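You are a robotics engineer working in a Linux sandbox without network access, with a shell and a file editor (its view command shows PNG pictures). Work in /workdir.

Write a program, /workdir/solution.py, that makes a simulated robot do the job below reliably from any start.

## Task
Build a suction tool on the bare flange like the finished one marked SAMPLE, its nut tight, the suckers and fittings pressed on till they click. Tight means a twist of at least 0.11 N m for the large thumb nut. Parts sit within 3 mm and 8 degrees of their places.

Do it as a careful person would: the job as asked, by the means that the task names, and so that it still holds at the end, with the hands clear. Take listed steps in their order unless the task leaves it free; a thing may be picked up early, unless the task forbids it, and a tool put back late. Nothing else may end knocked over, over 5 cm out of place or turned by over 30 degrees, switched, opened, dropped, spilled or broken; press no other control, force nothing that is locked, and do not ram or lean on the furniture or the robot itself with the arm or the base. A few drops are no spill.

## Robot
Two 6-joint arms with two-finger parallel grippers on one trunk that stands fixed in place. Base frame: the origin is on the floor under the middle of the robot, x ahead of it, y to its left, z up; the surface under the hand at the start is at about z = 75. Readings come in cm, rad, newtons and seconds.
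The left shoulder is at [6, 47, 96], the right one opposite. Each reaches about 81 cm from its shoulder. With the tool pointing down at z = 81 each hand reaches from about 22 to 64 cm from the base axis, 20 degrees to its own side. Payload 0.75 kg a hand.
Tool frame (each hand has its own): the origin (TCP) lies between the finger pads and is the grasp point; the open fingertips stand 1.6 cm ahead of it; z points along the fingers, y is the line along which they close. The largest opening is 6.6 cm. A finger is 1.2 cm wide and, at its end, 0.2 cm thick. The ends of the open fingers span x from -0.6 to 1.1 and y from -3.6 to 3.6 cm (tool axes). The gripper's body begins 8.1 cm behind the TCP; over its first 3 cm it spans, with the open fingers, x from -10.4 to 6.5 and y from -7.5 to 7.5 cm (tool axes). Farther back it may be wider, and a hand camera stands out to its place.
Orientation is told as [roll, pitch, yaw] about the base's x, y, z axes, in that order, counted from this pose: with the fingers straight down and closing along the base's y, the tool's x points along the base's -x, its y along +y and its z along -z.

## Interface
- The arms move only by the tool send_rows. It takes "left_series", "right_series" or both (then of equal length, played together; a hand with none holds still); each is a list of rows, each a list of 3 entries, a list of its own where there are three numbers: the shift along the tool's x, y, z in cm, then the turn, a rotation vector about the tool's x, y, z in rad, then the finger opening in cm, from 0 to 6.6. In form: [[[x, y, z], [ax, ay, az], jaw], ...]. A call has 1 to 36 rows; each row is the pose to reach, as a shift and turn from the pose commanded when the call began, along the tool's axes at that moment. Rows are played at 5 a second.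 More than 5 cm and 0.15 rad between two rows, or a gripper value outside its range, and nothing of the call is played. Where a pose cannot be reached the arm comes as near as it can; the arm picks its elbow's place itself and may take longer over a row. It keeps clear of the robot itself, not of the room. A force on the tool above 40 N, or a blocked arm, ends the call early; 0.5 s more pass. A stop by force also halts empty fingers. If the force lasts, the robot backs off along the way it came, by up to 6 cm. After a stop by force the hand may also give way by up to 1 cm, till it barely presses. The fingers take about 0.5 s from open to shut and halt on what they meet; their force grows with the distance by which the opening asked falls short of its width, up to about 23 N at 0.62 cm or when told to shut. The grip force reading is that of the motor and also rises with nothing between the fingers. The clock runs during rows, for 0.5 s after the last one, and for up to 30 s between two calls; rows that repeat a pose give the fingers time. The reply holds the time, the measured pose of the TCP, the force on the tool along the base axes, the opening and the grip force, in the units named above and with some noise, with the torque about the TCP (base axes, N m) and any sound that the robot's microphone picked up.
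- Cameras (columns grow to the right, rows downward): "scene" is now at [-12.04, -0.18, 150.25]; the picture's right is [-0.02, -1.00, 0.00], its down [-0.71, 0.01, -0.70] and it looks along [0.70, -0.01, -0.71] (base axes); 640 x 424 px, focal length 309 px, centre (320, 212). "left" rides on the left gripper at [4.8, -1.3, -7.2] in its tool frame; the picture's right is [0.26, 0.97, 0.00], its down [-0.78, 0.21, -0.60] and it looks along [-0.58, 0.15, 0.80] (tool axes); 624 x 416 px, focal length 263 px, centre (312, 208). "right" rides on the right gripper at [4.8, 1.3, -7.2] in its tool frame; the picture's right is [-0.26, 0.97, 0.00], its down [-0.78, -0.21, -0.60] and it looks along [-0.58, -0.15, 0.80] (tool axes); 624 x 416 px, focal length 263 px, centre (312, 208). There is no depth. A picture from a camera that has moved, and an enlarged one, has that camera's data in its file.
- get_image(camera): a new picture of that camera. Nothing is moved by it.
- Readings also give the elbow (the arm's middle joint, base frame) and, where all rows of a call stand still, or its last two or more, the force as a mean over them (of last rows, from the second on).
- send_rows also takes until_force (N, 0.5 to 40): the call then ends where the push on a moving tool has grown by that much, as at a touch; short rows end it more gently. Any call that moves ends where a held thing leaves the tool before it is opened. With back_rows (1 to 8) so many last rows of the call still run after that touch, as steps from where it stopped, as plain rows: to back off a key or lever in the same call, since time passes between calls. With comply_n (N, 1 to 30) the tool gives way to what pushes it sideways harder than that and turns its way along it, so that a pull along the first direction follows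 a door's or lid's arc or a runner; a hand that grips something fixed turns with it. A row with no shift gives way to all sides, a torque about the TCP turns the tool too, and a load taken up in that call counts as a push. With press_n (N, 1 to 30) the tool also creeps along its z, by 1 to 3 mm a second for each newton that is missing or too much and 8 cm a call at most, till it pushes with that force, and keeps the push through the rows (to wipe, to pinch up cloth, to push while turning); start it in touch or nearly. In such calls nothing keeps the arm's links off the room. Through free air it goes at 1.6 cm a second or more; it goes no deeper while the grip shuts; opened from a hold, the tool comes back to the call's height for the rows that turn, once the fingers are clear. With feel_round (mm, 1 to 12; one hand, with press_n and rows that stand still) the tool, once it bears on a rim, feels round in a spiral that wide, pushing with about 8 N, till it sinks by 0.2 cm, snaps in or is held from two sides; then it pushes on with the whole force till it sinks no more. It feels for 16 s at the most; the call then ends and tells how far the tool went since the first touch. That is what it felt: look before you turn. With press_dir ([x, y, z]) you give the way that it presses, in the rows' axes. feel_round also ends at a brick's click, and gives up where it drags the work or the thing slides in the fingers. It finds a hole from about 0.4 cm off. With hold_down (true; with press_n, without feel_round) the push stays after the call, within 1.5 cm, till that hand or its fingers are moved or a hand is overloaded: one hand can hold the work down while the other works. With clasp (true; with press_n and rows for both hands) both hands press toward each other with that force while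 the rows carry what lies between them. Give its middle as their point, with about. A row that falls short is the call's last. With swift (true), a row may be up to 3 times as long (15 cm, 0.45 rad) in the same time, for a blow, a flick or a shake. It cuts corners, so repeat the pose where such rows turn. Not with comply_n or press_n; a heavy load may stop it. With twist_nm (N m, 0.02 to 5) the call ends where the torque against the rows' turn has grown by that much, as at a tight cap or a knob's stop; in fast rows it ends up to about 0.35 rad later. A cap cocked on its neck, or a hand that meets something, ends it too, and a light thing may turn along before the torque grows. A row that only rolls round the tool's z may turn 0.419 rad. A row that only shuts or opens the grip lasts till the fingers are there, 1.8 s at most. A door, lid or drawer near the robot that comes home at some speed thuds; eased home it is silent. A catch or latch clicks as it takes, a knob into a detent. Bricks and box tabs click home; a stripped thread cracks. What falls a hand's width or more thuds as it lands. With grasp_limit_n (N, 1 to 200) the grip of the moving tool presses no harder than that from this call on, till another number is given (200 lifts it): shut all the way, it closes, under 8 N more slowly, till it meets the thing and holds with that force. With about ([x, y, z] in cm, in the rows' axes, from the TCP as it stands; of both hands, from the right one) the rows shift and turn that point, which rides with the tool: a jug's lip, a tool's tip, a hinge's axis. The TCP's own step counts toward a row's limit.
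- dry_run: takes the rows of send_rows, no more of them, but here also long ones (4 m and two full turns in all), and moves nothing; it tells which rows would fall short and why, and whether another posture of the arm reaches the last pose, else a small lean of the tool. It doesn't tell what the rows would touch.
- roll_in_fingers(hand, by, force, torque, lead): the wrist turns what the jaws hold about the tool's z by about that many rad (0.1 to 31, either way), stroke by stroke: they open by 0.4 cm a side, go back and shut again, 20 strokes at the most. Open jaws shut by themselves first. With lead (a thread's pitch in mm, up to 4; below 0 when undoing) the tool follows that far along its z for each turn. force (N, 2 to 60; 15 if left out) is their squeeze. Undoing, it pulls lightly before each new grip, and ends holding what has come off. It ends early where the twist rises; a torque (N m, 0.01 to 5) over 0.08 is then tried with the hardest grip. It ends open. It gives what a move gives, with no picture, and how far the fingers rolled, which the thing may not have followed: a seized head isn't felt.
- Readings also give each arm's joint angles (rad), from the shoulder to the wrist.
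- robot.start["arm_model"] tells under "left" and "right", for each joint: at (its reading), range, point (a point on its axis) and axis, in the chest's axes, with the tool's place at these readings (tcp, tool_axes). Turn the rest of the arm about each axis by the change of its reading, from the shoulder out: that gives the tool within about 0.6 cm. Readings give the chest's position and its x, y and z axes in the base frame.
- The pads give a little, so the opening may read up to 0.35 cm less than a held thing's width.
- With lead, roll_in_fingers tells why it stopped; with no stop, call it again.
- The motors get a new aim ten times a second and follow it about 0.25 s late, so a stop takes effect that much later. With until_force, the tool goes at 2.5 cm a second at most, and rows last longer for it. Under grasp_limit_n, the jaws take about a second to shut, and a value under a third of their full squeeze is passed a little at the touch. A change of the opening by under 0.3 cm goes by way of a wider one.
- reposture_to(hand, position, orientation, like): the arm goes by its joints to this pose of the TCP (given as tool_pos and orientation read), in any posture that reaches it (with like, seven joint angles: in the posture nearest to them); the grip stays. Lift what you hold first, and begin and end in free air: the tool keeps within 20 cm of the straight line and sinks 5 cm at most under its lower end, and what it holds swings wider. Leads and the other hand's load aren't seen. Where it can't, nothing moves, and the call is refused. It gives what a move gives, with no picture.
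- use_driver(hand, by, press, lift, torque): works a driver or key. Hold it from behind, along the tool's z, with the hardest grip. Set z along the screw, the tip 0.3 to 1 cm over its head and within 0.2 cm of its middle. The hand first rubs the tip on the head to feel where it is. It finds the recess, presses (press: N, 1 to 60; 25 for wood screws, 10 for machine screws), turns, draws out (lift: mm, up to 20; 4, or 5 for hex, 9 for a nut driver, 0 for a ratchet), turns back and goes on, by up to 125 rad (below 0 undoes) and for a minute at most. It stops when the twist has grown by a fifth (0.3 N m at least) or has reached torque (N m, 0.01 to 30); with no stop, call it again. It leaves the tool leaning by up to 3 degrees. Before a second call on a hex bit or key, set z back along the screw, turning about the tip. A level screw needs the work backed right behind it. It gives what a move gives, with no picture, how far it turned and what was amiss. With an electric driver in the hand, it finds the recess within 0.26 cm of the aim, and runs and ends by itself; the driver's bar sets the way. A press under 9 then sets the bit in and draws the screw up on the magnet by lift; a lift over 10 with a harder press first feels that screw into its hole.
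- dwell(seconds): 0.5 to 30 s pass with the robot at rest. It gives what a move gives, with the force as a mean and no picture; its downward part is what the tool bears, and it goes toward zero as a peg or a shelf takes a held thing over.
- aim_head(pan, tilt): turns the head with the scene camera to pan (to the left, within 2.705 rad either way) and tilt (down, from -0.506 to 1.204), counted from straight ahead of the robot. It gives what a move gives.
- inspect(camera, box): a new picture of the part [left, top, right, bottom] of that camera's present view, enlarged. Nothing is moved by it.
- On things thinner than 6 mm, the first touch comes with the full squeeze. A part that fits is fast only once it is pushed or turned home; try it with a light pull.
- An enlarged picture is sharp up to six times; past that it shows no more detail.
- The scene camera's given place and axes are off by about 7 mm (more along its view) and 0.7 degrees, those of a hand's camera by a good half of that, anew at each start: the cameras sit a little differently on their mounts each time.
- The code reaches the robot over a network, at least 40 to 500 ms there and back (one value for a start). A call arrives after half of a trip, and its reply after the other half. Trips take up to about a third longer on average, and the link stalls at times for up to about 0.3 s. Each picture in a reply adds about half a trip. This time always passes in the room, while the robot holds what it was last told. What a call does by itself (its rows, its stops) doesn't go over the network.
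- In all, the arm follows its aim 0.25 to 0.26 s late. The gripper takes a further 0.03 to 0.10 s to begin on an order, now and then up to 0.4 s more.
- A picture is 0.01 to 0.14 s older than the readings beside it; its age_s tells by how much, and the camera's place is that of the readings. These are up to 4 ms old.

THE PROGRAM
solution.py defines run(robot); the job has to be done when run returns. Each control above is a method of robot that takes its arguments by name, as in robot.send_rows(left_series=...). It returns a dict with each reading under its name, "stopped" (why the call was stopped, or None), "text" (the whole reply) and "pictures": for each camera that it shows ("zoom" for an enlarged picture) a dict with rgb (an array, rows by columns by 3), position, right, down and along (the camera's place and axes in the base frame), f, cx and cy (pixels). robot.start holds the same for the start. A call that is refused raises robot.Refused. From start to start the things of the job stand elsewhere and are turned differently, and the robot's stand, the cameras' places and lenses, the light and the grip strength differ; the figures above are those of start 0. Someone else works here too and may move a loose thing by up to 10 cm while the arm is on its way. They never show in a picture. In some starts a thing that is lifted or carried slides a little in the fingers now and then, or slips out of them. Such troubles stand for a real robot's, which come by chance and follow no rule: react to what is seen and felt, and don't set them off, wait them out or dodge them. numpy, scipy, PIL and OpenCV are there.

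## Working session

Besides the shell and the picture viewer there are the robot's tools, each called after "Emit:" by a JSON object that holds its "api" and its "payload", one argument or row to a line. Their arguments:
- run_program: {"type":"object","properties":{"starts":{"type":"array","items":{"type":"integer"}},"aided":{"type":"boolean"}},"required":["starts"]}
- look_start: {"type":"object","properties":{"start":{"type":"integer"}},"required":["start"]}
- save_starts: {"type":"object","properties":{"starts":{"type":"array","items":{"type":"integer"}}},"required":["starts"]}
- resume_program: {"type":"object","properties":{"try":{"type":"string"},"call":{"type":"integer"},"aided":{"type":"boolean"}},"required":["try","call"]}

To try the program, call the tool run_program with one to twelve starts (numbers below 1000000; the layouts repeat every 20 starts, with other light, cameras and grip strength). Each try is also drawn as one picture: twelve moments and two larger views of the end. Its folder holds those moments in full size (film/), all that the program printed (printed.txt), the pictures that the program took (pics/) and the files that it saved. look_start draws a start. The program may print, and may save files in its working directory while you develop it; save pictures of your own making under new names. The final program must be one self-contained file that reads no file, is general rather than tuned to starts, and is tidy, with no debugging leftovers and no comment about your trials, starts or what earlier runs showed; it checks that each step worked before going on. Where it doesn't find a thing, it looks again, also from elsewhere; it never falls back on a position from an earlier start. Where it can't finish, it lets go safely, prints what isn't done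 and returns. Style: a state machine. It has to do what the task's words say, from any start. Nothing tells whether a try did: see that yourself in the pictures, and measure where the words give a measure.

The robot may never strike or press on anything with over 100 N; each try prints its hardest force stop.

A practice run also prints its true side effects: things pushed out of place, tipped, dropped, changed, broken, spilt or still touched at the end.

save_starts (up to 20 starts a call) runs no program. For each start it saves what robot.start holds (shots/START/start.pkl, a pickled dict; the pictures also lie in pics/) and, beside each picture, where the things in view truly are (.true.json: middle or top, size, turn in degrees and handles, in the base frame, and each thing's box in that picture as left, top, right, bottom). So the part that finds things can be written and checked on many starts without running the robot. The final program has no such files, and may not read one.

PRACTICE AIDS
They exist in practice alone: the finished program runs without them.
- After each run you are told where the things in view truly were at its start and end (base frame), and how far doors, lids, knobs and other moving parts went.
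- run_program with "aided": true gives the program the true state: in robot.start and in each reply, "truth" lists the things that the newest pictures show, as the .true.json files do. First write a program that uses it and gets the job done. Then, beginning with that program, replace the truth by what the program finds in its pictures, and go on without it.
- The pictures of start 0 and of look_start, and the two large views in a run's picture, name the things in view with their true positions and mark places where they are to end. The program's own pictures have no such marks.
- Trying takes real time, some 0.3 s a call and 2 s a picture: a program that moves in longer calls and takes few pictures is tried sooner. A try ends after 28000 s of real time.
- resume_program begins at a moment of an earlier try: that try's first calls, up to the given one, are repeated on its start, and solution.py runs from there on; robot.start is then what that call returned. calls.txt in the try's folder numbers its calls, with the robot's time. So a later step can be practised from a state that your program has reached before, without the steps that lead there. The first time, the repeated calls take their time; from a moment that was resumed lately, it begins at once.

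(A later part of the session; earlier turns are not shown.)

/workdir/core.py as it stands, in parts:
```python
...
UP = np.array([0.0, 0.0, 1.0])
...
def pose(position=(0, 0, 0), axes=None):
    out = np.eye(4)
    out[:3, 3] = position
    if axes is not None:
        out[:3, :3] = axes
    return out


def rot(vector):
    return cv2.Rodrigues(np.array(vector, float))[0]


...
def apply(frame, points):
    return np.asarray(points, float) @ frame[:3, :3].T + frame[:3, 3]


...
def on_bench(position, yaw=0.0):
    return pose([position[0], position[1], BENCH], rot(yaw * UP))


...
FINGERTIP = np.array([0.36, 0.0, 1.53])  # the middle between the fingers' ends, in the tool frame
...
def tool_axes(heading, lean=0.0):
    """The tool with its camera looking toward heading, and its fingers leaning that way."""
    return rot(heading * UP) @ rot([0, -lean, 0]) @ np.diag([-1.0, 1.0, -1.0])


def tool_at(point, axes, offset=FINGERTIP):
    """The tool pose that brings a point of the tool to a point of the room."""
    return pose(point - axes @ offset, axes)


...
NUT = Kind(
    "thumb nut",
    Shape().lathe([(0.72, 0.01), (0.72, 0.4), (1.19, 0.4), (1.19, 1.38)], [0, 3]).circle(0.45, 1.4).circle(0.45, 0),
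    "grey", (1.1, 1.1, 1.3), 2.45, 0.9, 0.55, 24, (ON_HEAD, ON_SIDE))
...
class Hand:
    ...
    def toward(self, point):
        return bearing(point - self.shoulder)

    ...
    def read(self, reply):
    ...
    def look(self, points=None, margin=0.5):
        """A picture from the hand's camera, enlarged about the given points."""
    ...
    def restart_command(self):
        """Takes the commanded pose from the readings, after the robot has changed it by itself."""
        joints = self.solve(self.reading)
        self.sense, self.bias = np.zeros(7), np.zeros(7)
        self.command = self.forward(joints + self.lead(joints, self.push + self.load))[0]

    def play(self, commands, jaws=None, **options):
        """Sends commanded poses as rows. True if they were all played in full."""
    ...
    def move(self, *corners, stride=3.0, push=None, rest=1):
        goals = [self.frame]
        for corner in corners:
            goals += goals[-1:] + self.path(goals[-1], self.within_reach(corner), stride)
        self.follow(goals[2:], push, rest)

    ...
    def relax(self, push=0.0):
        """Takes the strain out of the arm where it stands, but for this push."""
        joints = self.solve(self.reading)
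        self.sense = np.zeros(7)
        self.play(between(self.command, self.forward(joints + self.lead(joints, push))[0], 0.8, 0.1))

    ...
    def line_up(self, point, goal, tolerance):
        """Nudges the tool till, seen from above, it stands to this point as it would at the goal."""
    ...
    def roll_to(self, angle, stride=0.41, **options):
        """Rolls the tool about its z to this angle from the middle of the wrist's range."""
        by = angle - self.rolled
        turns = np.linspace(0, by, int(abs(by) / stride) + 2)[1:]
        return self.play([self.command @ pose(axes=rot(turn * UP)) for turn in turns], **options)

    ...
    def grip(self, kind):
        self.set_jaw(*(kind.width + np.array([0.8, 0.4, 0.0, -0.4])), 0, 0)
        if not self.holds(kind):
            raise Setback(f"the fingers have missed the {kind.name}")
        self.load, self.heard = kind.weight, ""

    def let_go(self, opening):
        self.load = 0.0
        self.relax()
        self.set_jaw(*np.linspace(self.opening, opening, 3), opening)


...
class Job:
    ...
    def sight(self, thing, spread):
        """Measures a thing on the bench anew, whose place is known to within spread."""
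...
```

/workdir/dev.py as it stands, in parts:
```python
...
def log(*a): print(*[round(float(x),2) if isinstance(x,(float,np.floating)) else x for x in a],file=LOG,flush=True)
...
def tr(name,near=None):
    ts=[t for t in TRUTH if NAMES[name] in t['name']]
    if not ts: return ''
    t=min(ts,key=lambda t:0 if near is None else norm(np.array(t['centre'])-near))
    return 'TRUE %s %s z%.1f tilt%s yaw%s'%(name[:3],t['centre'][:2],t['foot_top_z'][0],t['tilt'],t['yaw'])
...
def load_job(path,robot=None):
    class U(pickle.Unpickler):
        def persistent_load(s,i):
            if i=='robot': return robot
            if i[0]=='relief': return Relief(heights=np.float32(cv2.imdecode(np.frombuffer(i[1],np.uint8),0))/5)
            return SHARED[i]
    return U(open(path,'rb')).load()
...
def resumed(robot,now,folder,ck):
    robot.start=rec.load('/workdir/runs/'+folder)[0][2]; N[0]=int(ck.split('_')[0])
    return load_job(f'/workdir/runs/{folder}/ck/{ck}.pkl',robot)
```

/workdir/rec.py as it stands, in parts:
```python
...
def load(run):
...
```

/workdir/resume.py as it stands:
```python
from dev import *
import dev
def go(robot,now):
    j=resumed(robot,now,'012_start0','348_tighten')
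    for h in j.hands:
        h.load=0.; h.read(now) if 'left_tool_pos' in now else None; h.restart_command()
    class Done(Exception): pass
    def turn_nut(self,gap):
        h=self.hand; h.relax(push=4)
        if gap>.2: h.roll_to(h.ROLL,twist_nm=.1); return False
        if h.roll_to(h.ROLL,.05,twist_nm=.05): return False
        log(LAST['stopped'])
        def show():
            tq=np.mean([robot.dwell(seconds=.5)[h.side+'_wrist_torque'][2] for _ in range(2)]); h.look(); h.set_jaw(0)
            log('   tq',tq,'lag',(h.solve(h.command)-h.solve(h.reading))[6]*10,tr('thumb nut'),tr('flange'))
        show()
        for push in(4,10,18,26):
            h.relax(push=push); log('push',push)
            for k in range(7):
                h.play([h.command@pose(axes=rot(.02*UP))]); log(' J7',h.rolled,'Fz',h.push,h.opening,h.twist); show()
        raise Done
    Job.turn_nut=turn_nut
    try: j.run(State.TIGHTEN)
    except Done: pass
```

Emit:
{"api": "resume_program", "payload": {
  "try": "012_start0",
  "call": 348,
  "aided": true
}}

```text
start 0: the program ran to its end; ended at 516 s after 0 calls; force stops 1, the hardest at 42 N; side effects: none; picture: runs/013_start0/film.png
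truly, at the start (base frame, cm): bare tool flange middle [45.8, 4.5, 78.9], turned -97.0 degrees; red collar middle [42.7, -5.0, 76.2], turned 96.0 degrees; black cross arm middle [41.2, 20.7, 76.6], turned 124.0 degrees; white cross arm middle [35.3, 2.0, 76.1], turned -82.0 degrees; large thumb nut middle [51.5, -4.6, 75.7], turned -123.0 degrees; black hose fitting middle [44.4, -22.9, 76.2], turned 72.0 degrees; brass silencer middle [45.0, -9.1, 76.3], turned -160.0 degrees; blue sucker middle [28.8, 0.8, 76.1], turned -83.0 degrees; blue sucker middle [51.2, 14.6, 76.1], turned 141.0 degrees; blue sucker middle [31.6, -9.2, 76.1], turned 78.0 degrees; blue sucker middle [30.5, -20.5, 76.1], turned -99.0 degrees; small wooden holder middle [49.5, -17.0, 75.5], turned -90.0 degrees; short test block middle [60.0, -25.0, 78.7], turned -93.0 degrees
truly, at the end (base frame, cm): bare tool flange middle [37.8, 3.4, 78.9], turned -99.0 degrees; red collar middle [37.8, 3.4, 77.8], turned 70.0 degrees; black cross arm middle [37.8, 3.4, 80.6], turned 81.0 degrees; white cross arm middle [37.8, 3.4, 81.1], turned -8.0 degrees; large thumb nut middle [37.8, 3.4, 82.5], turned -115.0 degrees; black hose fitting middle [35.4, 7.4, 77.1], turned 124.0 degrees; brass silencer middle [34.3, 0.3, 77.1], turned 133.0 degrees; blue sucker middle [28.8, 0.8, 76.1], turned -83.0 degrees; blue sucker middle [51.2, 14.6, 76.1], turned 141.0 degrees; blue sucker middle [31.6, -9.2, 76.1], turned 78.0 degrees; blue sucker middle [30.5, -20.5, 76.1], turned -99.0 degrees; small wooden holder middle [49.5, -17.0, 75.5], turned -90.0 degrees; short test block middle [60.0, -25.0, 78.7], turned -93.0 degrees; middle test block middle [68.0, -23.5, 79.5], turned -88.0 degrees
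truly, parts that move: parts scale tare button slides from 0 (shut) to 2 (open) mm: -0 at the start, -0 to -0 on the way, -0 at the end; power switch turns from 0 (shut) to 20 (open) degrees: 20 at the start, 20 to 20 on the way, 20 at the end; speed dial turns from 0 (shut) to 70 (open) degrees: 70 at the start, 70 to 70 on the way, 70 at the end; down button slides from 0 (shut) to 3 (open) mm: -0 at the start, -0 to -0 on the way, -0 at the end
CRASH       ~~~~~~~~~~~~~~~~~^^
  File "/workdir/core.py", line 942, in restart_command
    self.command = self.forward(joints + self.lead(joints, self.push + self.load))[0]
                                         ~~~~~~~~~^^^^^^^^^^^^^^^^^^^^^^^^^^^^^^^
TypeError: 'numpy.ndarray' object is not callable
```

```bash
cd /workdir && sed -i "s/h.load=0.; h.read/h.__dict__.pop('lead',None); h.load=0.; h.read/" resume.py && python -c "
from dev import *
import rec
class R: pass
j=load_job('runs/012_start0/ck/348_tighten.pkl',R)
print(j.__dict__.keys(), j.hands[0].__dict__.keys(), j.bench.__dict__.keys())
"
```

```text
dict_keys(['robot', 'hands', 'hand', 'bench', 'transfer', 'holding', 'setbacks', 'setbacks_at_pick', '_h']) dict_keys(['robot', 'side', 'model', 'tool', 'chest', 'calibrated', 'zero', 'origin', 'sense', 'lead', 'jaw', 'heard', 'reading', 'joints', 'opening', 'push', 'twist', 'given_mount', 'mount', 'command']) dict_keys(['flange', 'sample', 'loose', 'done', 'tight', 'clutter'])
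```

Emit:
{"api": "resume_program", "payload": {
  "try": "012_start0",
  "call": 348,
  "aided": true
}}

```text
start 0: the program ran to its end; ended at 826 s after 218 calls; force stops 0; side effects: st upper is still touched; st nut is still touched; picture: runs/014_start0/film.png
truly, at the start (base frame, cm): bare tool flange middle [45.8, 4.5, 78.9], turned -97.0 degrees; red collar middle [42.7, -5.0, 76.2], turned 96.0 degrees; black cross arm middle [41.2, 20.7, 76.6], turned 124.0 degrees; white cross arm middle [35.3, 2.0, 76.1], turned -82.0 degrees; large thumb nut middle [51.5, -4.6, 75.7], turned -123.0 degrees; black hose fitting middle [44.4, -22.9, 76.2], turned 72.0 degrees; brass silencer middle [45.0, -9.1, 76.3], turned -160.0 degrees; blue sucker middle [28.8, 0.8, 76.1], turned -83.0 degrees; blue sucker middle [51.2, 14.6, 76.1], turned 141.0 degrees; blue sucker middle [31.6, -9.2, 76.1], turned 78.0 degrees; blue sucker middle [30.5, -20.5, 76.1], turned -99.0 degrees; small wooden holder middle [49.5, -17.0, 75.5], turned -90.0 degrees; short test block middle [60.0, -25.0, 78.7], turned -93.0 degrees
truly, at the end (base frame, cm): bare tool flange middle [37.1, 4.9, 78.9], turned -125.0 degrees; red collar middle [37.1, 4.9, 77.8], turned 43.0 degrees; black cross arm middle [37.1, 4.9, 80.6], turned 54.0 degrees; white cross arm middle [37.1, 4.9, 81.1], turned -36.0 degrees; large thumb nut middle [37.1, 4.9, 81.7], turned -141.0 degrees; black hose fitting middle [36.7, 9.6, 77.1], turned 98.0 degrees; brass silencer middle [32.6, 3.7, 77.1], turned 107.0 degrees; blue sucker middle [28.8, 0.8, 76.1], turned -83.0 degrees; blue sucker middle [51.2, 14.6, 76.1], turned 141.0 degrees; blue sucker middle [31.6, -9.2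, 76.1], turned 78.0 degrees; blue sucker middle [30.5, -20.5, 76.1], turned -99.0 degrees; small wooden holder middle [49.5, -17.0, 75.5], turned -90.0 degrees; short test block middle [60.0, -25.0, 78.7], turned -93.0 degrees; usb stick middle [56.4, -56.7, 75.4], turned -20.0 degrees; middle test block middle [68.0, -23.5, 79.5], turned -88.0 degrees; speed dial middle [69.2, -45.3, 80.4], turned to 70.0 degrees (shut 0.0, open 70.0)
truly, parts that move: speed dial turns from 0 (shut) to 70 (open) degrees: 70 at the start, 70 to 70 on the way, 70 at the end; down button slides from 0 (shut) to 3 (open) mm: -0 at the start, -0 to -0 on the way, -0 at the end; probe button slides from 0 (shut) to 3 (open) mm: -0 at the start, -0 to -0 on the way, -0 at the end
```

```bash
cd /workdir; cut -c1-200 runs/014_start0/dev.txt | grep -v lined
```

```text
== TIGHTEN call 348 t None real 0 
  sight 351 flange 0.64/924 [35.12  3.35 74.97] [ -0.15  -0.38 -97.55] TRUE fla [37.8, 3.4] z75.0 tilt0 yaw-99.0
  sight 353 flange 0.60/895 [35.1   3.39 74.94] [ -0.14  -0.64 -97.65] TRUE fla [37.8, 3.4] z75.0 tilt0 yaw-99.0
  nut 354 0.63/92 6.78 TRUE thu [37.8, 3.4] z81.8 tilt0 yaw-115.0 TRUE fla [37.8, 3.4] z75.0 tilt0 yaw-99.0
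    roll 358 2.8 True J7 2.79 tq 0.09 Fz 6.6 w 2.34 tip [34.76  3.8  81.8 ]
  sight 362 flange 0.55/748 [34.99  3.64 74.94] [  -0.17   -0.7  -101.75] TRUE fla [37.7, 3.6] z75.0 tilt0 yaw-103.0
  nut 363 0.64/92 6.66 TRUE thu [37.7, 3.6] z81.7 tilt0 yaw-76.0 TRUE fla [37.7, 3.6] z75.0 tilt0 yaw-103.0
    roll 367 2.8 True J7 2.79 tq 0.13 Fz -0.3 w 2.4 tip [34.83  3.89 82.  ]
  sight 371 flange 0.53/762 [34.92  3.82 74.9 ] [  -0.04   -0.97 -103.72] TRUE fla [37.6, 3.8] z75.0 tilt0 yaw-105.0
  nut 372 0.65/92 6.61 TRUE thu [37.6, 3.8] z81.6 tilt0 yaw-35.0 TRUE fla [37.6, 3.8] z75.0 tilt0 yaw-105.0
    roll 376 2.8 True J7 2.79 tq 0.1 Fz 2.3 w 2.37 tip [34.76  4.11 81.97]
  sight 380 flange 0.54/754 [34.83  3.98 74.94] [  -0.13   -0.56 -105.41] TRUE fla [37.5, 4.0] z75.0 tilt0 yaw-107.0
  nut 381 0.65/92 6.46 TRUE thu [37.5, 4.0] z81.5 tilt0 yaw10.0 TRUE fla [37.5, 4.0] z75.0 tilt0 yaw-107.0
    roll 386 2.8 True J7 2.79 tq 0.1 Fz 1.7 w 2.37 tip [34.62  4.28 81.9 ]
  sight 390 flange 0.54/744 [34.68  4.2  74.98] [  -0.06   -0.49 -106.13] TRUE fla [37.4, 4.2] z75.0 tilt0 yaw-107.0
  nut 391 0.66/92 6.33 TRUE thu [37.4, 4.2] z81.3 tilt0 yaw50.0 TRUE fla [37.4, 4.2] z75.0 tilt0 yaw-107.0
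    roll 395 2.8 True J7 2.79 tq 0.07 Fz 2.1 w 2.4 tip [34.66  4.28 81.8 ]
  sight 399 flange 0.53/734 [34.66  4.22 74.97] [   0.07    0.47 -105.71] TRUE fla [37.4, 4.2] z75.0 tilt0 yaw-108.0
  nut 400 0.58/79 6.08 TRUE thu [37.4, 4.2] z81.2 tilt0 yaw91.0 TRUE fla [37.4, 4.2] z75.0 tilt0 yaw-108.0
    roll 407 2.8 True J7 2.79 tq 0.1 Fz 4.4 w 2.34 tip [34.38  4.61 81.45]
  sight 411 flange 0.51/679 [34.56  4.46 74.97] [   0.02    0.4  -106.3 ] TRUE fla [37.3, 4.5] z75.0 tilt0 yaw-108.0
  nut 412 0.54/66 6.0 TRUE thu [37.3, 4.5] z81.1 tilt0 yaw133.0 TRUE fla [37.3, 4.5] z75.0 tilt0 yaw-108.0
      !! 418 {'stopped': 'stopped in row 32 (left hand): the torque grew by the amount asked; the commanded pose is now the measured one'}
    roll 418 2.8 False J7 2.35 tq -0.11 Fz 0.2 w 2.34 tip [34.47  4.89 81.34]
stopped in row 32 (left hand): the torque grew by the amount asked; the commanded pose is now the measured one
   tq -0.07 lag -0.03 TRUE thu [37.2, 4.8] z81.0 tilt0 yaw-138.0 TRUE fla [37.2, 4.8] z75.0 tilt0 yaw-122.0
push 4
 J7 2.35 Fz 3.8 2.34 0.3
   tq 0.25 lag -0.18 TRUE thu [37.2, 4.8] z81.0 tilt0 yaw-138.0 TRUE fla [37.2, 4.8] z75.0 tilt0 yaw-122.0
 J7 2.37 Fz 2.5 2.34 0.29
   tq 0.28 lag -0.22 TRUE thu [37.2, 4.8] z81.0 tilt0 yaw-139.0 TRUE fla [37.2, 4.8] z75.0 tilt0 yaw-123.0
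 J7 2.39 Fz 3.1 2.34 0.31
   tq 0.28 lag -0.22 TRUE thu [37.1, 4.8] z81.0 tilt0 yaw-139.0 TRUE fla [37.1, 4.8] z75.0 tilt0 yaw-123.0
 J7 2.41 Fz 3.2 2.37 0.36
   tq 0.3 lag -0.2 TRUE thu [37.1, 4.9] z81.0 tilt0 yaw-139.0 TRUE fla [37.1, 4.9] z75.0 tilt0 yaw-123.0
 J7 2.42 Fz 3.1 2.37 0.3
   tq 0.28 lag -0.22 TRUE thu [37.1, 4.9] z81.0 tilt0 yaw-139.0 TRUE fla [37.1, 4.9] z75.0 tilt0 yaw-123.0
 J7 2.46 Fz 6.9 2.37 0.25
   tq 0.17 lag -0.14 TRUE thu [37.1, 4.9] z81.0 tilt0 yaw-139.0 TRUE fla [37.1, 4.9] z75.0 tilt0 yaw-123.0
 J7 2.47 Fz 3.1 2.37 0.29
   tq 0.28 lag -0.18 TRUE thu [37.1, 4.9] z81.0 tilt0 yaw-139.0 TRUE fla [37.1, 4.9] z75.0 tilt0 yaw-123.0
push 10
 J7 2.48 Fz 9.3 2.37 0.23
   tq 0.2 lag -0.15 TRUE thu [37.1, 4.9] z81.0 tilt0 yaw-139.0 TRUE fla [37.1, 4.9] z75.0 tilt0 yaw-123.0
 J7 2.5 Fz 9.3 2.37 0.22
   tq 0.2 lag -0.16 TRUE thu [37.1, 4.9] z81.0 tilt0 yaw-139.0 TRUE fla [37.1, 4.9] z75.0 tilt0 yaw-123.0
 J7 2.51 Fz 9.5 2.37 0.29
   tq 0.19 lag -0.13 TRUE thu [37.1, 4.9] z81.0 tilt0 yaw-139.0 TRUE fla [37.1, 4.9] z75.0 tilt0 yaw-124.0
 J7 2.53 Fz 10.2 2.37 0.24
   tq 0.16 lag -0.21 TRUE thu [37.1, 4.9] z81.0 tilt0 yaw-140.0 TRUE fla [37.1, 4.9] z75.0 tilt0 yaw-124.0
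 J7 2.56 Fz 7.7 2.37 0.24
   tq 0.18 lag -0.15 TRUE thu [37.1, 4.9] z81.0 tilt0 yaw-140.0 TRUE fla [37.1, 4.9] z75.0 tilt0 yaw-124.0
 J7 2.58 Fz 6.6 2.37 0.08
   tq 0.1 lag -0.09 TRUE thu [37.1, 4.9] z81.0 tilt0 yaw-140.0 TRUE fla [37.1, 4.9] z75.0 tilt0 yaw-124.0
 J7 2.6 Fz 7.6 2.34 0.16
   tq 0.15 lag -0.16 TRUE thu [37.1, 4.9] z81.0 tilt0 yaw-140.0 TRUE fla [37.1, 4.9] z75.0 tilt0 yaw-124.0
push 18
 J7 2.61 Fz 17.5 2.34 0.04
   tq 0.1 lag -0.1 TRUE thu [37.1, 4.9] z81.0 tilt0 yaw-140.0 TRUE fla [37.1, 4.9] z75.0 tilt0 yaw-124.0
 J7 2.62 Fz 19.6 2.3 0.17
   tq 0.14 lag -0.13 TRUE thu [37.1, 4.9] z81.0 tilt0 yaw-140.0 TRUE fla [37.1, 4.9] z75.0 tilt0 yaw-124.0
 J7 2.64 Fz 17.4 2.3 0.2
   tq 0.19 lag -0.18 TRUE thu [37.1, 4.9] z81.0 tilt0 yaw-140.0 TRUE fla [37.1, 4.9] z75.0 tilt0 yaw-124.0
 J7 2.66 Fz 17.5 2.3 0.26
   tq 0.19 lag -0.14 TRUE thu [37.1, 4.9] z81.0 tilt0 yaw-140.0 TRUE fla [37.1, 4.9] z75.0 tilt0 yaw-124.0
 J7 2.68 Fz 17.1 2.3 0.29
   tq 0.15 lag -0.14 TRUE thu [37.1, 4.9] z81.0 tilt0 yaw-140.0 TRUE fla [37.1, 4.9] z75.0 tilt0 yaw-124.0
 J7 2.69 Fz 16.7 2.27 0.29
   tq 0.24 lag -0.17 TRUE thu [37.1, 4.9] z81.0 tilt0 yaw-140.0 TRUE fla [37.1, 4.9] z75.0 tilt0 yaw-124.0
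 J7 2.72 Fz 18.0 2.27 0.3
   tq 0.24 lag -0.19 TRUE thu [37.1, 4.9] z81.0 tilt0 yaw-140.0 TRUE fla [37.1, 4.9] z75.0 tilt0 yaw-124.0
push 26
 J7 2.72 Fz 32.2 2.27 0.29
   tq 0.18 lag -0.16 TRUE thu [37.1, 4.9] z81.0 tilt0 yaw-140.0 TRUE fla [37.1, 4.9] z75.0 tilt0 yaw-124.0
 J7 2.74 Fz 29.4 2.27 0.37
   tq 0.24 lag -0.14 TRUE thu [37.1, 4.9] z81.0 tilt0 yaw-140.0 TRUE fla [37.1, 4.9] z75.0 tilt0 yaw-124.0
 J7 2.76 Fz 29.1 2.27 0.34
   tq 0.27 lag -0.18 TRUE thu [37.1, 4.9] z81.0 tilt0 yaw-140.0 TRUE fla [37.1, 4.9] z75.0 tilt0 yaw-124.0
 J7 2.78 Fz 33.0 2.27 0.4
   tq 0.28 lag -0.18 TRUE thu [37.1, 4.9] z81.0 tilt0 yaw-140.0 TRUE fla [37.1, 4.9] z75.0 tilt0 yaw-124.0
 J7 2.8 Fz 30.4 2.3 0.37
   tq 0.27 lag -0.14 TRUE thu [37.1, 4.9] z81.0 tilt0 yaw-140.0 TRUE fla [37.1, 4.9] z75.0 tilt0 yaw-124.0
 J7 2.82 Fz 27.3 2.27 0.39
   tq 0.36 lag -0.13 TRUE thu [37.1, 4.9] z81.0 tilt0 yaw-140.0 TRUE fla [37.1, 4.9] z75.0 tilt0 yaw-125.0
 J7 2.83 Fz 27.0 2.27 0.3
   tq 0.24 lag -0.21 TRUE thu [37.1, 4.9] z81.0 tilt0 yaw-141.0 TRUE fla [37.1, 4.9] z75.0 tilt0 yaw-125.0
```

```bash
cd /workdir && cat > t14.py <<'E'
import rec,cv2,numpy as np
L=rec.load('runs/014_start0')
print(len(L))
ps=[(i,r) for i,(n,k,r) in enumerate(L) if 'left' in r['pictures'] and n=='get_image']
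print([t for t in ps[-1][1]['truth'] if 'nut' in t['name']])
z=[(i,r) for i,(n,k,r) in enumerate(L) if 'zoom' in r['pictures']]
ims=[ps[0][1]['pictures']['left']['rgb'],ps[-1][1]['pictures']['left']['rgb']]
a=np.hstack(ims); b=np.hstack([cv2.resize(z[k][1]['pictures']['zoom']['rgb'],(624,416)) for k in(-2,-1)])
cv2.imwrite('v/n1.png',np.vstack([a,b])[...,::-1])
print(L[70][2]['text'])
E
python t14.py; sed -n 410,422p runs/014_start0/calls.txt | cut -c1-150
```

```text
219
[{'name': 'large thumb nut', 'centre': [37.1, 4.9, 81.7], 'size': [2.5, 2.5, 1.4], 'yaw': -141.0, 'tilt': 0, 'foot_top_z': [81.0, 82.4]}]
clock: 696.0
left_tool_pos: [37.36, 5.46, 82.99]
left_orientation: [0.026, -0.052, 3.047]
left_force: [-1.1, 1.5, 0.2]
left_wrist_torque: [-0.14, -0.01, -0.11]
left_gripper_width: 2.34
left_grasp_force: 21.7
left_joint angles: [0.902, 0.738, 0.0, 1.218, 0.059, 1.203, -2.354]
left_elbow: [21.2, 27.69, 114.18]
right_tool_pos: [32.63, -42.41, 104.6]
right_orientation: [-0.014, -0.021, 0.038]
right_force: [1.0, -1.2, -0.3]
right_wrist_torque: [0.02, -0.02, 0.02]
right_gripper_width: 3.55
right_grasp_force: 0.0
right_joint angles: [0.185, -0.304, 0.0, 1.936, -0.017, 1.491, 0.147]
right_elbow: [2.81, -47.6, 126.39]
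left joints allow a turn about the tool's z of: [0.698, -5.411]
chest position: [0.0, -0.01, 96.0]
chest axes: [[1.0, 0.0, 0.0], [0.0, 1.0, 0.0], [0.0, 0.0, 1.0]]
head pan, tilt: [0.0, 0.949]
stops so far: 1, the hardest at 42 N
stopped in row 32 (left hand): the torque grew by the amount asked; the commanded pose is now the measured one
410 658.5 s send_rows
411 658.6 s inspect
412 659.2 s inspect
413 660.5 s send_rows
414 662.6 s send_rows
415 663.6 s send_rows
416 677.5 s send_rows
417 685.4 s send_rows
418 696.0 s send_rows
419 697.1 s dwell
420 698.3 s dwell
421 698.5 s get_image
422 699.5 s send_rows
```

View /workdir/v/n1.png

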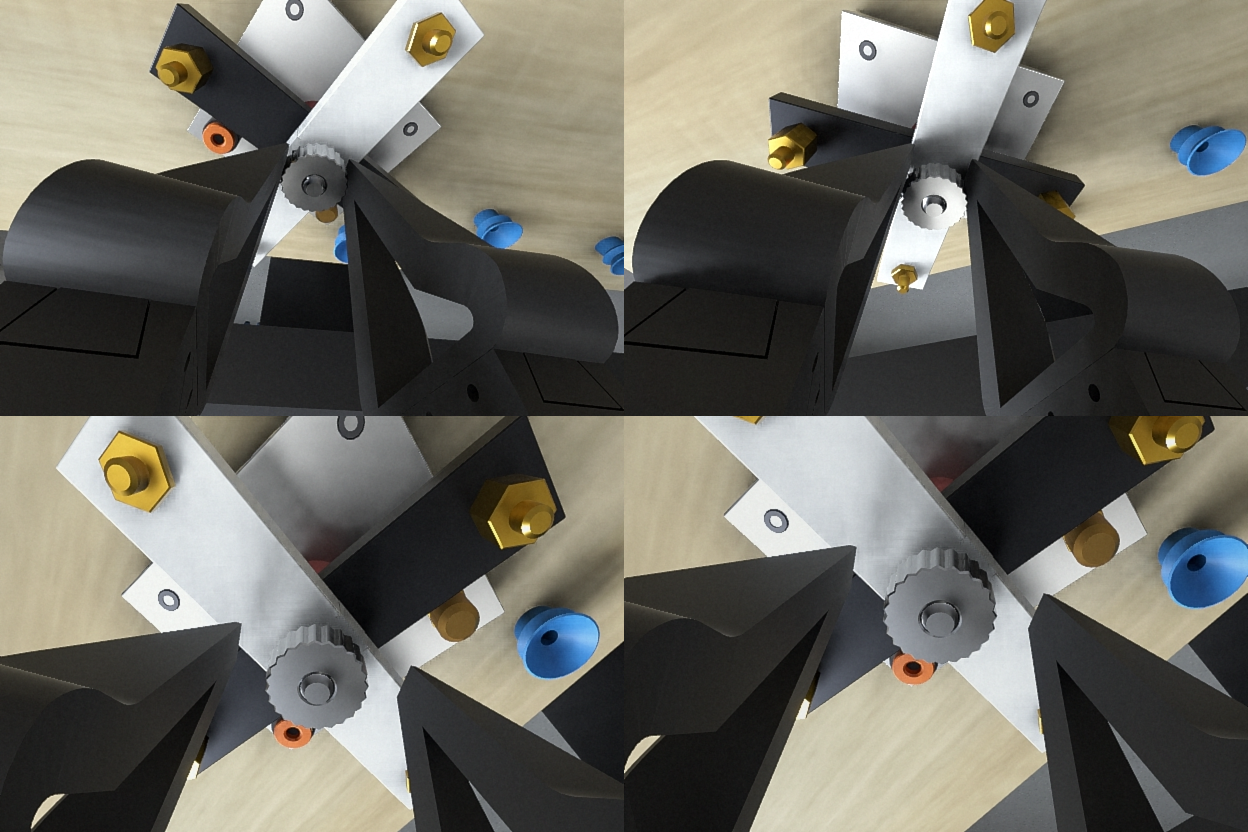

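```bash
cd /workdir && cat > t14.py <<'E'
import rec,cv2,numpy as np
L=rec.load('runs/014_start0')
print(L[77][0],[l for l in L[77][2]['text'].split('\n') if 'right' not in l][2:])
print([ (n[0],r['left_wrist_torque'][2]) for n,k,r in L[70:112] if 'left_wrist_torque' in r])
E
python t14.py
cat > resume.py <<'E'
from dev import *
import dev
def go(robot,now):
    j=resumed(robot,now,'012_start0','348_tighten')
    for h in j.hands:
        h.__dict__.pop('lead',None); h.load=0.
    h=j.hand=j.hands[0]; r=robot.dwell(seconds=.5)
    for k in j.hands: k.read(r); k.restart_command()
    h.jaw=4.45; fl=j.bench.flange; fl.frame=on_bench([34.56,4.46],np.radians(-106.3))
    def steps(by,n,tag):
        out=[]
        for k in range(n):
            h.play([h.command@pose(axes=rot(by*UP))]); t=[h.twist]
            h.play([h.command]); t.append(h.twist)
            out.append('%.3f:%.2f'%(h.rolled,np.mean(t)))
        h.look(); h.play([h.command]); log(tag,'Fz',h.push,h.opening,*out,tr('thumb nut'),tr('flange'))
    def regrip(x,z,roll=0):
        if h.jaw==0: h.let_go(4.45)
        h.roll_to(roll)
        j.sight(fl,.25)
        goal=tool_at(apply(fl.frame,z*UP),tool_axes(h.toward(fl.position)-roll),np.array([x,0,1.53]))
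        h.move(goal,stride=.4); h.line_up(apply(goal,FINGERTIP),goal,.1); h.grip(NUT)
    h.roll_to(-2.5); steps(.04,4,'free')
    regrip(.2,6.55,-2.5); h.relax(4); h.roll_to(1.6); steps(.04,3,'run')
    regrip(.36,6.5); h.relax(4); steps(.04,12,'in'); steps(-.02,12,'out')
    regrip(.36,6.25); h.relax(3); steps(.04,12,'in deep'); steps(-.02,12,'out')
    regrip(.36,6.5); h.relax(0); steps(.04,12,'in nopush'); steps(-.02,12,'out')
    regrip(.36,6.5); h.relax(4)
    r=robot.roll_in_fingers(hand='left',by=1.5,force=30,torque=.2,lead=1.25); log(r['text'][-500:]); h.look(); robot.dwell(seconds=.5); log(tr('thumb nut'),tr('flange'))
E
```

```text
dwell ['left_orientation: [0.026, -0.052, 3.049]', 'left_force: [-1.0, 0.0, 2.9]', 'left_mean force: [-0.75, 0.27, 3.7]', 'left_wrist_torque: [-0.08, -0.07, 0.24]', 'left_gripper_width: 2.34', 'left_grasp_force: 21.5', 'left_joint angles: [0.902, 0.738, 0.0, 1.216, 0.059, 1.204, -2.353]', 'left_elbow: [21.2, 27.69, 114.18]', 'chest position: [0.0, -0.01, 96.0]', 'chest axes: [[1.0, 0.0, 0.0], [0.0, 1.0, 0.0], [0.0, 0.0, 1.0]]', 'head pan, tilt: [0.0, 0.949]', 'stops so far: 1, the hardest at 42 N']
[('s', -0.11), ('d', -0.09), ('d', -0.05), ('s', -0.05), ('s', -0.11), ('s', 0.3), ('d', 0.24), ('d', 0.26), ('s', 0.26), ('s', 0.29), ('d', 0.29), ('d', 0.26), ('s', 0.24), ('s', 0.31), ('d', 0.31), ('d', 0.25), ('s', 0.28), ('s', 0.36), ('d', 0.28), ('d', 0.31), ('s', 0.3), ('s', 0.3), ('d', 0.29), ('d', 0.27), ('s', 0.28), ('s', 0.25), ('d', 0.17), ('d', 0.17), ('s', 0.17), ('s', 0.29), ('d', 0.28), ('d', 0.27), ('s', 0.26), ('s', -0.09)]
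```

Emit:
{"api": "resume_program", "payload": {
  "try": "014_start0",
  "call": 412,
  "aided": true
}}

```text
start 0: the program ran to its end; ended at 878 s after 216 calls; force stops 0; side effects: none; picture: runs/015_start0/film.png
truly, at the start (base frame, cm): bare tool flange middle [45.8, 4.5, 78.9], turned -97.0 degrees; red collar middle [42.7, -5.0, 76.2], turned 96.0 degrees; black cross arm middle [41.2, 20.7, 76.6], turned 124.0 degrees; white cross arm middle [35.3, 2.0, 76.1], turned -82.0 degrees; large thumb nut middle [51.5, -4.6, 75.7], turned -123.0 degrees; black hose fitting middle [44.4, -22.9, 76.2], turned 72.0 degrees; brass silencer middle [45.0, -9.1, 76.3], turned -160.0 degrees; blue sucker middle [28.8, 0.8, 76.1], turned -83.0 degrees; blue sucker middle [51.2, 14.6, 76.1], turned 141.0 degrees; blue sucker middle [31.6, -9.2, 76.1], turned 78.0 degrees; blue sucker middle [30.5, -20.5, 76.1], turned -99.0 degrees; small wooden holder middle [49.5, -17.0, 75.5], turned -90.0 degrees; short test block middle [60.0, -25.0, 78.7], turned -93.0 degrees
truly, at the end (base frame, cm): bare tool flange middle [37.5, 5.5, 78.9], turned -126.0 degrees; red collar middle [37.4, 5.5, 77.8], turned 42.0 degrees; black cross arm middle [37.5, 5.5, 80.6], turned 55.0 degrees; white cross arm middle [37.5, 5.5, 81.1], turned -35.0 degrees; large thumb nut middle [37.5, 5.5, 81.7], turned -142.0 degrees; black hose fitting middle [37.2, 10.2, 77.1], turned 96.0 degrees; brass silencer middle [32.9, 4.4, 77.1], turned 106.0 degrees; blue sucker middle [28.8, 0.8, 76.1], turned -83.0 degrees; blue sucker middle [51.2, 14.6, 76.1], turned 141.0 degrees; blue sucker middle [31.6, -9.2, 76.1], turned 78.0 degrees; blue sucker middle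 [30.5, -20.5, 76.1], turned -99.0 degrees; small wooden holder middle [49.5, -17.0, 75.5], turned -90.0 degrees; short test block middle [60.0, -25.0, 78.7], turned -93.0 degrees; usb stick middle [56.4, -56.7, 75.4], turned -20.0 degrees; middle test block middle [68.0, -23.5, 79.5], turned -88.0 degrees; speed dial middle [69.2, -45.3, 80.4], turned to 70.0 degrees (shut 0.0, open 70.0)
truly, parts that move: speed dial turns from 0 (shut) to 70 (open) degrees: 70 at the start, 70 to 70 on the way, 70 at the end; down button slides from 0 (shut) to 3 (open) mm: -0 at the start, -0 to -0 on the way, -0 at the end; probe button slides from 0 (shut) to 3 (open) mm: -0 at the start, -0 to -0 on the way, -0 at the end; parts scale tare button slides from 0 (shut) to 2 (open) mm: -0 at the start, -0 to -0 on the way, -0 at the end
```

```bash
cd /workdir; cut -c1-300 runs/015_start0/dev.txt | grep -v lined
```

```text
free Fz 0.0 4.42 -2.471:0.06 -2.429:0.06 -2.393:0.06 -2.351:0.04 TRUE thu [37.3, 4.5] z81.1 tilt0 yaw133.0 TRUE fla [37.3, 4.5] z75.0 tilt0 yaw-108.0
  sight 362 flange 0.50/719 [34.55  4.47 74.97] [   0.07    0.37 -106.35] TRUE fla [37.3, 4.5] z75.0 tilt0 yaw-108.0
    roll 366 1.6 True J7 1.58 tq 0.16 Fz 3.0 w 2.34 tip [34.22  4.73 81.4 ]
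run Fz 3.3 2.34 1.625:0.16 1.667:0.18 1.705:0.20 TRUE thu [37.2, 4.9] z81.0 tilt0 yaw-106.0 TRUE fla [37.2, 4.9] z75.0 tilt0 yaw-111.0
  sight 378 flange 0.57/851 [34.51  4.86 74.96] [   0.21    0.25 -109.41] TRUE fla [37.2, 4.9] z75.0 tilt0 yaw-111.0
in Fz 2.7 2.34 0.070:0.08 0.103:0.05 0.140:0.16 0.182:0.19 0.222:0.19 0.260:0.20 0.298:0.17 0.342:0.24 0.379:0.28 0.422:0.24 0.461:0.26 0.497:0.27 TRUE thu [37.2, 5.0] z81.0 tilt0 yaw-123.0 TRUE fla [37.2, 5.0] z75.0 tilt0 yaw-112.0
out Fz 3.6 2.34 0.497:-0.07 0.482:-0.17 0.464:-0.26 0.440:-0.20 0.426:-0.21 0.401:-0.21 0.384:-0.30 0.367:-0.30 0.347:-0.27 0.328:-0.27 0.304:-0.17 0.283:-0.24 TRUE thu [37.1, 5.0] z81.0 tilt0 yaw-115.0 TRUE fla [37.1, 5.0] z75.0 tilt0 yaw-110.0
  sight 439 flange 0.60/806 [34.48  5.03 74.97] [   0.08    0.15 -108.75] TRUE fla [37.1, 5.0] z75.0 tilt0 yaw-110.0
in deep Fz 2.7 2.34 0.049:0.17 0.082:0.22 0.129:0.18 0.168:0.17 0.206:0.14 0.246:0.12 0.286:0.17 0.323:0.21 0.360:0.22 0.401:0.29 0.445:0.29 0.485:0.29 TRUE thu [37.2, 5.2] z81.0 tilt0 yaw-122.0 TRUE fla [37.2, 5.2] z75.0 tilt0 yaw-111.0
out Fz 2.0 2.34 0.487:-0.05 0.459:-0.15 0.442:-0.19 0.424:-0.20 0.410:-0.26 0.391:-0.29 0.367:-0.25 0.344:-0.32 0.326:-0.30 0.305:-0.29 0.290:-0.27 0.269:-0.29 TRUE thu [37.2, 5.2] z81.0 tilt0 yaw-115.0 TRUE fla [37.2, 5.2] z75.0 tilt0 yaw-109.0
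  sight 498 flange 0.59/808 [34.48  5.24 74.97] [   0.05    0.02 -106.95] TRUE fla [37.2, 5.2] z75.0 tilt0 yaw-108.0
in nopush Fz 0.3 2.34 0.051:0.15 0.089:0.16 0.124:0.18 0.173:0.15 0.209:0.16 0.250:0.11 0.291:0.12 0.333:0.16 0.374:0.21 0.414:0.21 0.449:0.27 0.487:0.21 TRUE thu [37.2, 5.3] z81.0 tilt0 yaw-123.0 TRUE fla [37.2, 5.3] z75.0 tilt0 yaw-114.0
out Fz 0.4 2.34 0.487:-0.09 0.473:-0.21 0.445:-0.19 0.433:-0.26 0.410:-0.24 0.393:-0.26 0.363:-0.12 0.349:-0.21 0.330:-0.23 0.305:-0.22 0.288:-0.23 0.269:-0.22 TRUE thu [37.2, 5.3] z81.0 tilt0 yaw-113.0 TRUE fla [37.2, 5.3] z75.0 tilt0 yaw-104.0
  sight 557 flange 0.59/861 [34.53  5.31 74.99] [  -0.09   -0.05 -102.77] TRUE fla [37.2, 5.3] z75.0 tilt0 yaw-104.0
4, -0.3, 0.1]
right_mean force: [0.11, -0.18, 0.06]
right_wrist_torque: [0.0, 0.01, 0.0]
right_gripper_width: 3.55
right_grasp_force: 0.1
right_joint angles: [0.185, -0.304, 0.0, 1.936, -0.017, 1.491, 0.145]
right_elbow: [2.81, -47.6, 126.41]
chest position: [0.0, -0.01, 96.0]
chest axes: [[1.0, 0.0, 0.0], [0.0, 1.0, 0.0], [0.0, 0.0, 1.0]]
head pan, tilt: [0.0, 0.949]
stops so far: 1, the hardest at 42 N
fingers rolled: 0.75
strokes: 2
stopped: the twist at the wrist rose to the torque asked for
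TRUE thu [37.5, 5.5] z81.0 tilt0 yaw-142.0 TRUE fla [37.5, 5.5] z75.0 tilt0 yaw-126.0
```

```bash
cd /workdir && python - <<'E'
s=open('resume.py').read()
i=s.index("    h.roll_to(-2.5); steps")
s=s[:i]+'''    def profile(tag,pics):
        out=[]
        for k in range(28):
            h.play([h.command@pose(axes=rot(a*UP)) for a in(.1,.17,.19,.2)]); t=h.twist; x=''
            if pics and k>12:
                h.look(); h.play([h.command]); t=(t+h.twist)/2
                n,f=[next(t['yaw'] for t in TRUTH if w in t['name']) for w in('nut','flange')]; x='(%d,%d)'%((n-f+180)%360-180,f)
            out.append('%.1f:%.2f%s'%(h.rolled,t,x))
        log(tag,h.push,*out)
    profile('free',0); regrip(.2,6.6,-2.8); h.relax(4); profile('grip',1)
    regrip(.36,6.55,-2.8); h.relax(4); steps(.06,10,'again')
'''
open('resume.py','w').write(s)
E
```

```text
(no output)
```

Emit:
{"api": "resume_program", "payload": {
  "try": "014_start0",
  "call": 412,
  "aided": true
}}

```text
start 0: the program ran to its end; ended at 779 s after 97 calls; force stops 0; side effects: none; picture: runs/016_start0/film.png
truly, at the start (base frame, cm): bare tool flange middle [45.8, 4.5, 78.9], turned -97.0 degrees; red collar middle [42.7, -5.0, 76.2], turned 96.0 degrees; black cross arm middle [41.2, 20.7, 76.6], turned 124.0 degrees; white cross arm middle [35.3, 2.0, 76.1], turned -82.0 degrees; large thumb nut middle [51.5, -4.6, 75.7], turned -123.0 degrees; black hose fitting middle [44.4, -22.9, 76.2], turned 72.0 degrees; brass silencer middle [45.0, -9.1, 76.3], turned -160.0 degrees; blue sucker middle [28.8, 0.8, 76.1], turned -83.0 degrees; blue sucker middle [51.2, 14.6, 76.1], turned 141.0 degrees; blue sucker middle [31.6, -9.2, 76.1], turned 78.0 degrees; blue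 sucker middle [30.5, -20.5, 76.1], turned -99.0 degrees; small wooden holder middle [49.5, -17.0, 75.5], turned -90.0 degrees; short test block middle [60.0, -25.0, 78.7], turned -93.0 degrees
truly, at the end (base frame, cm): bare tool flange middle [37.2, 4.8, 78.9], turned -148.0 degrees; red collar middle [37.2, 4.9, 77.8], turned 21.0 degrees; black cross arm middle [37.2, 4.8, 80.6], turned 33.0 degrees; white cross arm middle [37.2, 4.8, 81.1], turned -56.0 degrees; large thumb nut middle [37.2, 4.8, 81.7], turned -164.0 degrees; black hose fitting middle [38.6, 9.3, 77.1], turned 75.0 degrees; brass silencer middle [32.5, 5.5, 77.1], turned 84.0 degrees; blue sucker middle [28.8, 0.8, 76.1], turned -83.0 degrees; blue sucker middle [31.6, -9.2, 76.1], turned 78.0 degrees; blue sucker middle [30.5, -20.5, 76.1], turned -99.0 degrees; small wooden holder middle [49.5, -17.0, 75.5], turned -90.0 degrees; short test block middle [60.0, -25.0, 78.7], turned -93.0 degrees; usb stick middle [56.4, -56.7, 75.4], turned -20.0 degrees; middle test block middle [68.0, -23.5, 79.5], turned -88.0 degrees; speed dial middle [69.2, -45.3, 80.4], turned to 70.0 degrees (shut 0.0, open 70.0); down button middle [68.8, -37.7, 79.8], slid to -0.0 (shut 0.0, open 0.3)
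truly, parts that move: speed dial turns from 0 (shut) to 70 (open) degrees: 70 at the start, 70 to 70 on the way, 70 at the end; down button slides from 0 (shut) to 3 (open) mm: -0 at the start, -0 to -0 on the way, -0 at the end
CRASH orkdir/resume.py", line 20, in regrip
    j.sight(fl,.25)
    ~~~~~~~^^^^^^^^
  File "/workdir/dev.py", line 51, in g
    r=f(*a,**k)
  File "/workdir/core.py", line 1638, in sight
    raise Setback(f"the {thing.kind.name} is not where it was seen")
core.Setback: the flange is not where it was seen
```

```bash
cd /workdir; cut -c1-700 runs/016_start0/dev.txt | grep -v lined
```

```text
free -1.1 -2.6:0.06 -2.4:0.07 -2.2:0.07 -2.0:0.11 -1.8:0.02 -1.6:0.05 -1.4:0.07 -1.2:0.07 -1.0:0.07 -0.8:0.05 -0.6:0.07 -0.4:0.06 -0.2:0.06 -0.0:0.04 0.2:0.05 0.4:0.04 0.6:0.07 0.8:0.07 1.0:0.10 1.2:0.07 1.4:0.05 1.6:0.04 1.8:0.05 2.0:0.09 2.2:0.05 2.4:0.08 2.6:0.04 2.8:0.05
  sight 379 flange 0.52/702 [34.56  4.46 74.97] [  -0.12   -0.51 -106.95] TRUE fla [37.3, 4.5] z75.0 tilt0 yaw-108.0
grip 2.0 -2.6:0.13 -2.4:0.12 -2.2:0.11 -2.0:0.16 -1.8:0.12 -1.6:0.15 -1.4:0.11 -1.2:0.11 -1.0:0.13 -0.8:0.07 -0.6:0.10 -0.4:0.09 -0.2:0.11 0.0:0.10(82,-110) 0.2:0.10(72,-111) 0.4:0.11(61,-111) 0.6:0.10(49,-111) 0.8:0.10(38,-111) 1.0:0.11(26,-111) 1.2:0.08(14,-111) 1.4:0.21(3,-111) 1.6:0.26(-7,-112) 1.8:0.17(-8,-113) 2.0:0.21(-7,-114) 2.2:0.29(-15,-117) 2.4:0.29(-16,-126) 2.6:0.24(-16,-137) 2.8:0.30(-16,-148)
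Traceback (most recent call last):
  File "/workdir/dev.py", line 101, in run
    return resume.go(robot,now)
           ~~~~~~~~~^^^^^^^^^^^
  File "/workdir/resume.py", line 33, in go
    regrip(.36,6.55,-2.8); h.relax(4); steps(.06,10,'again')
    ~~~~~~^^^^^^^^^^^^^^^
  File "/workdir/resume.py", line 20, in regrip
    j.sight(fl,.25)
    ~~~~~~~^^^^^^^^
  File "/workdir/dev.py", line 51, in g
    r=f(*a,**k)
  File "/workdir/core.py", line 1638, in sight
    raise Setback(f"the {thing.kind.name} is not where it was seen")
core.Setback: the flange is not where it was seen

END call 445 t 778.4 real 208 pics 17 cpu 2
```

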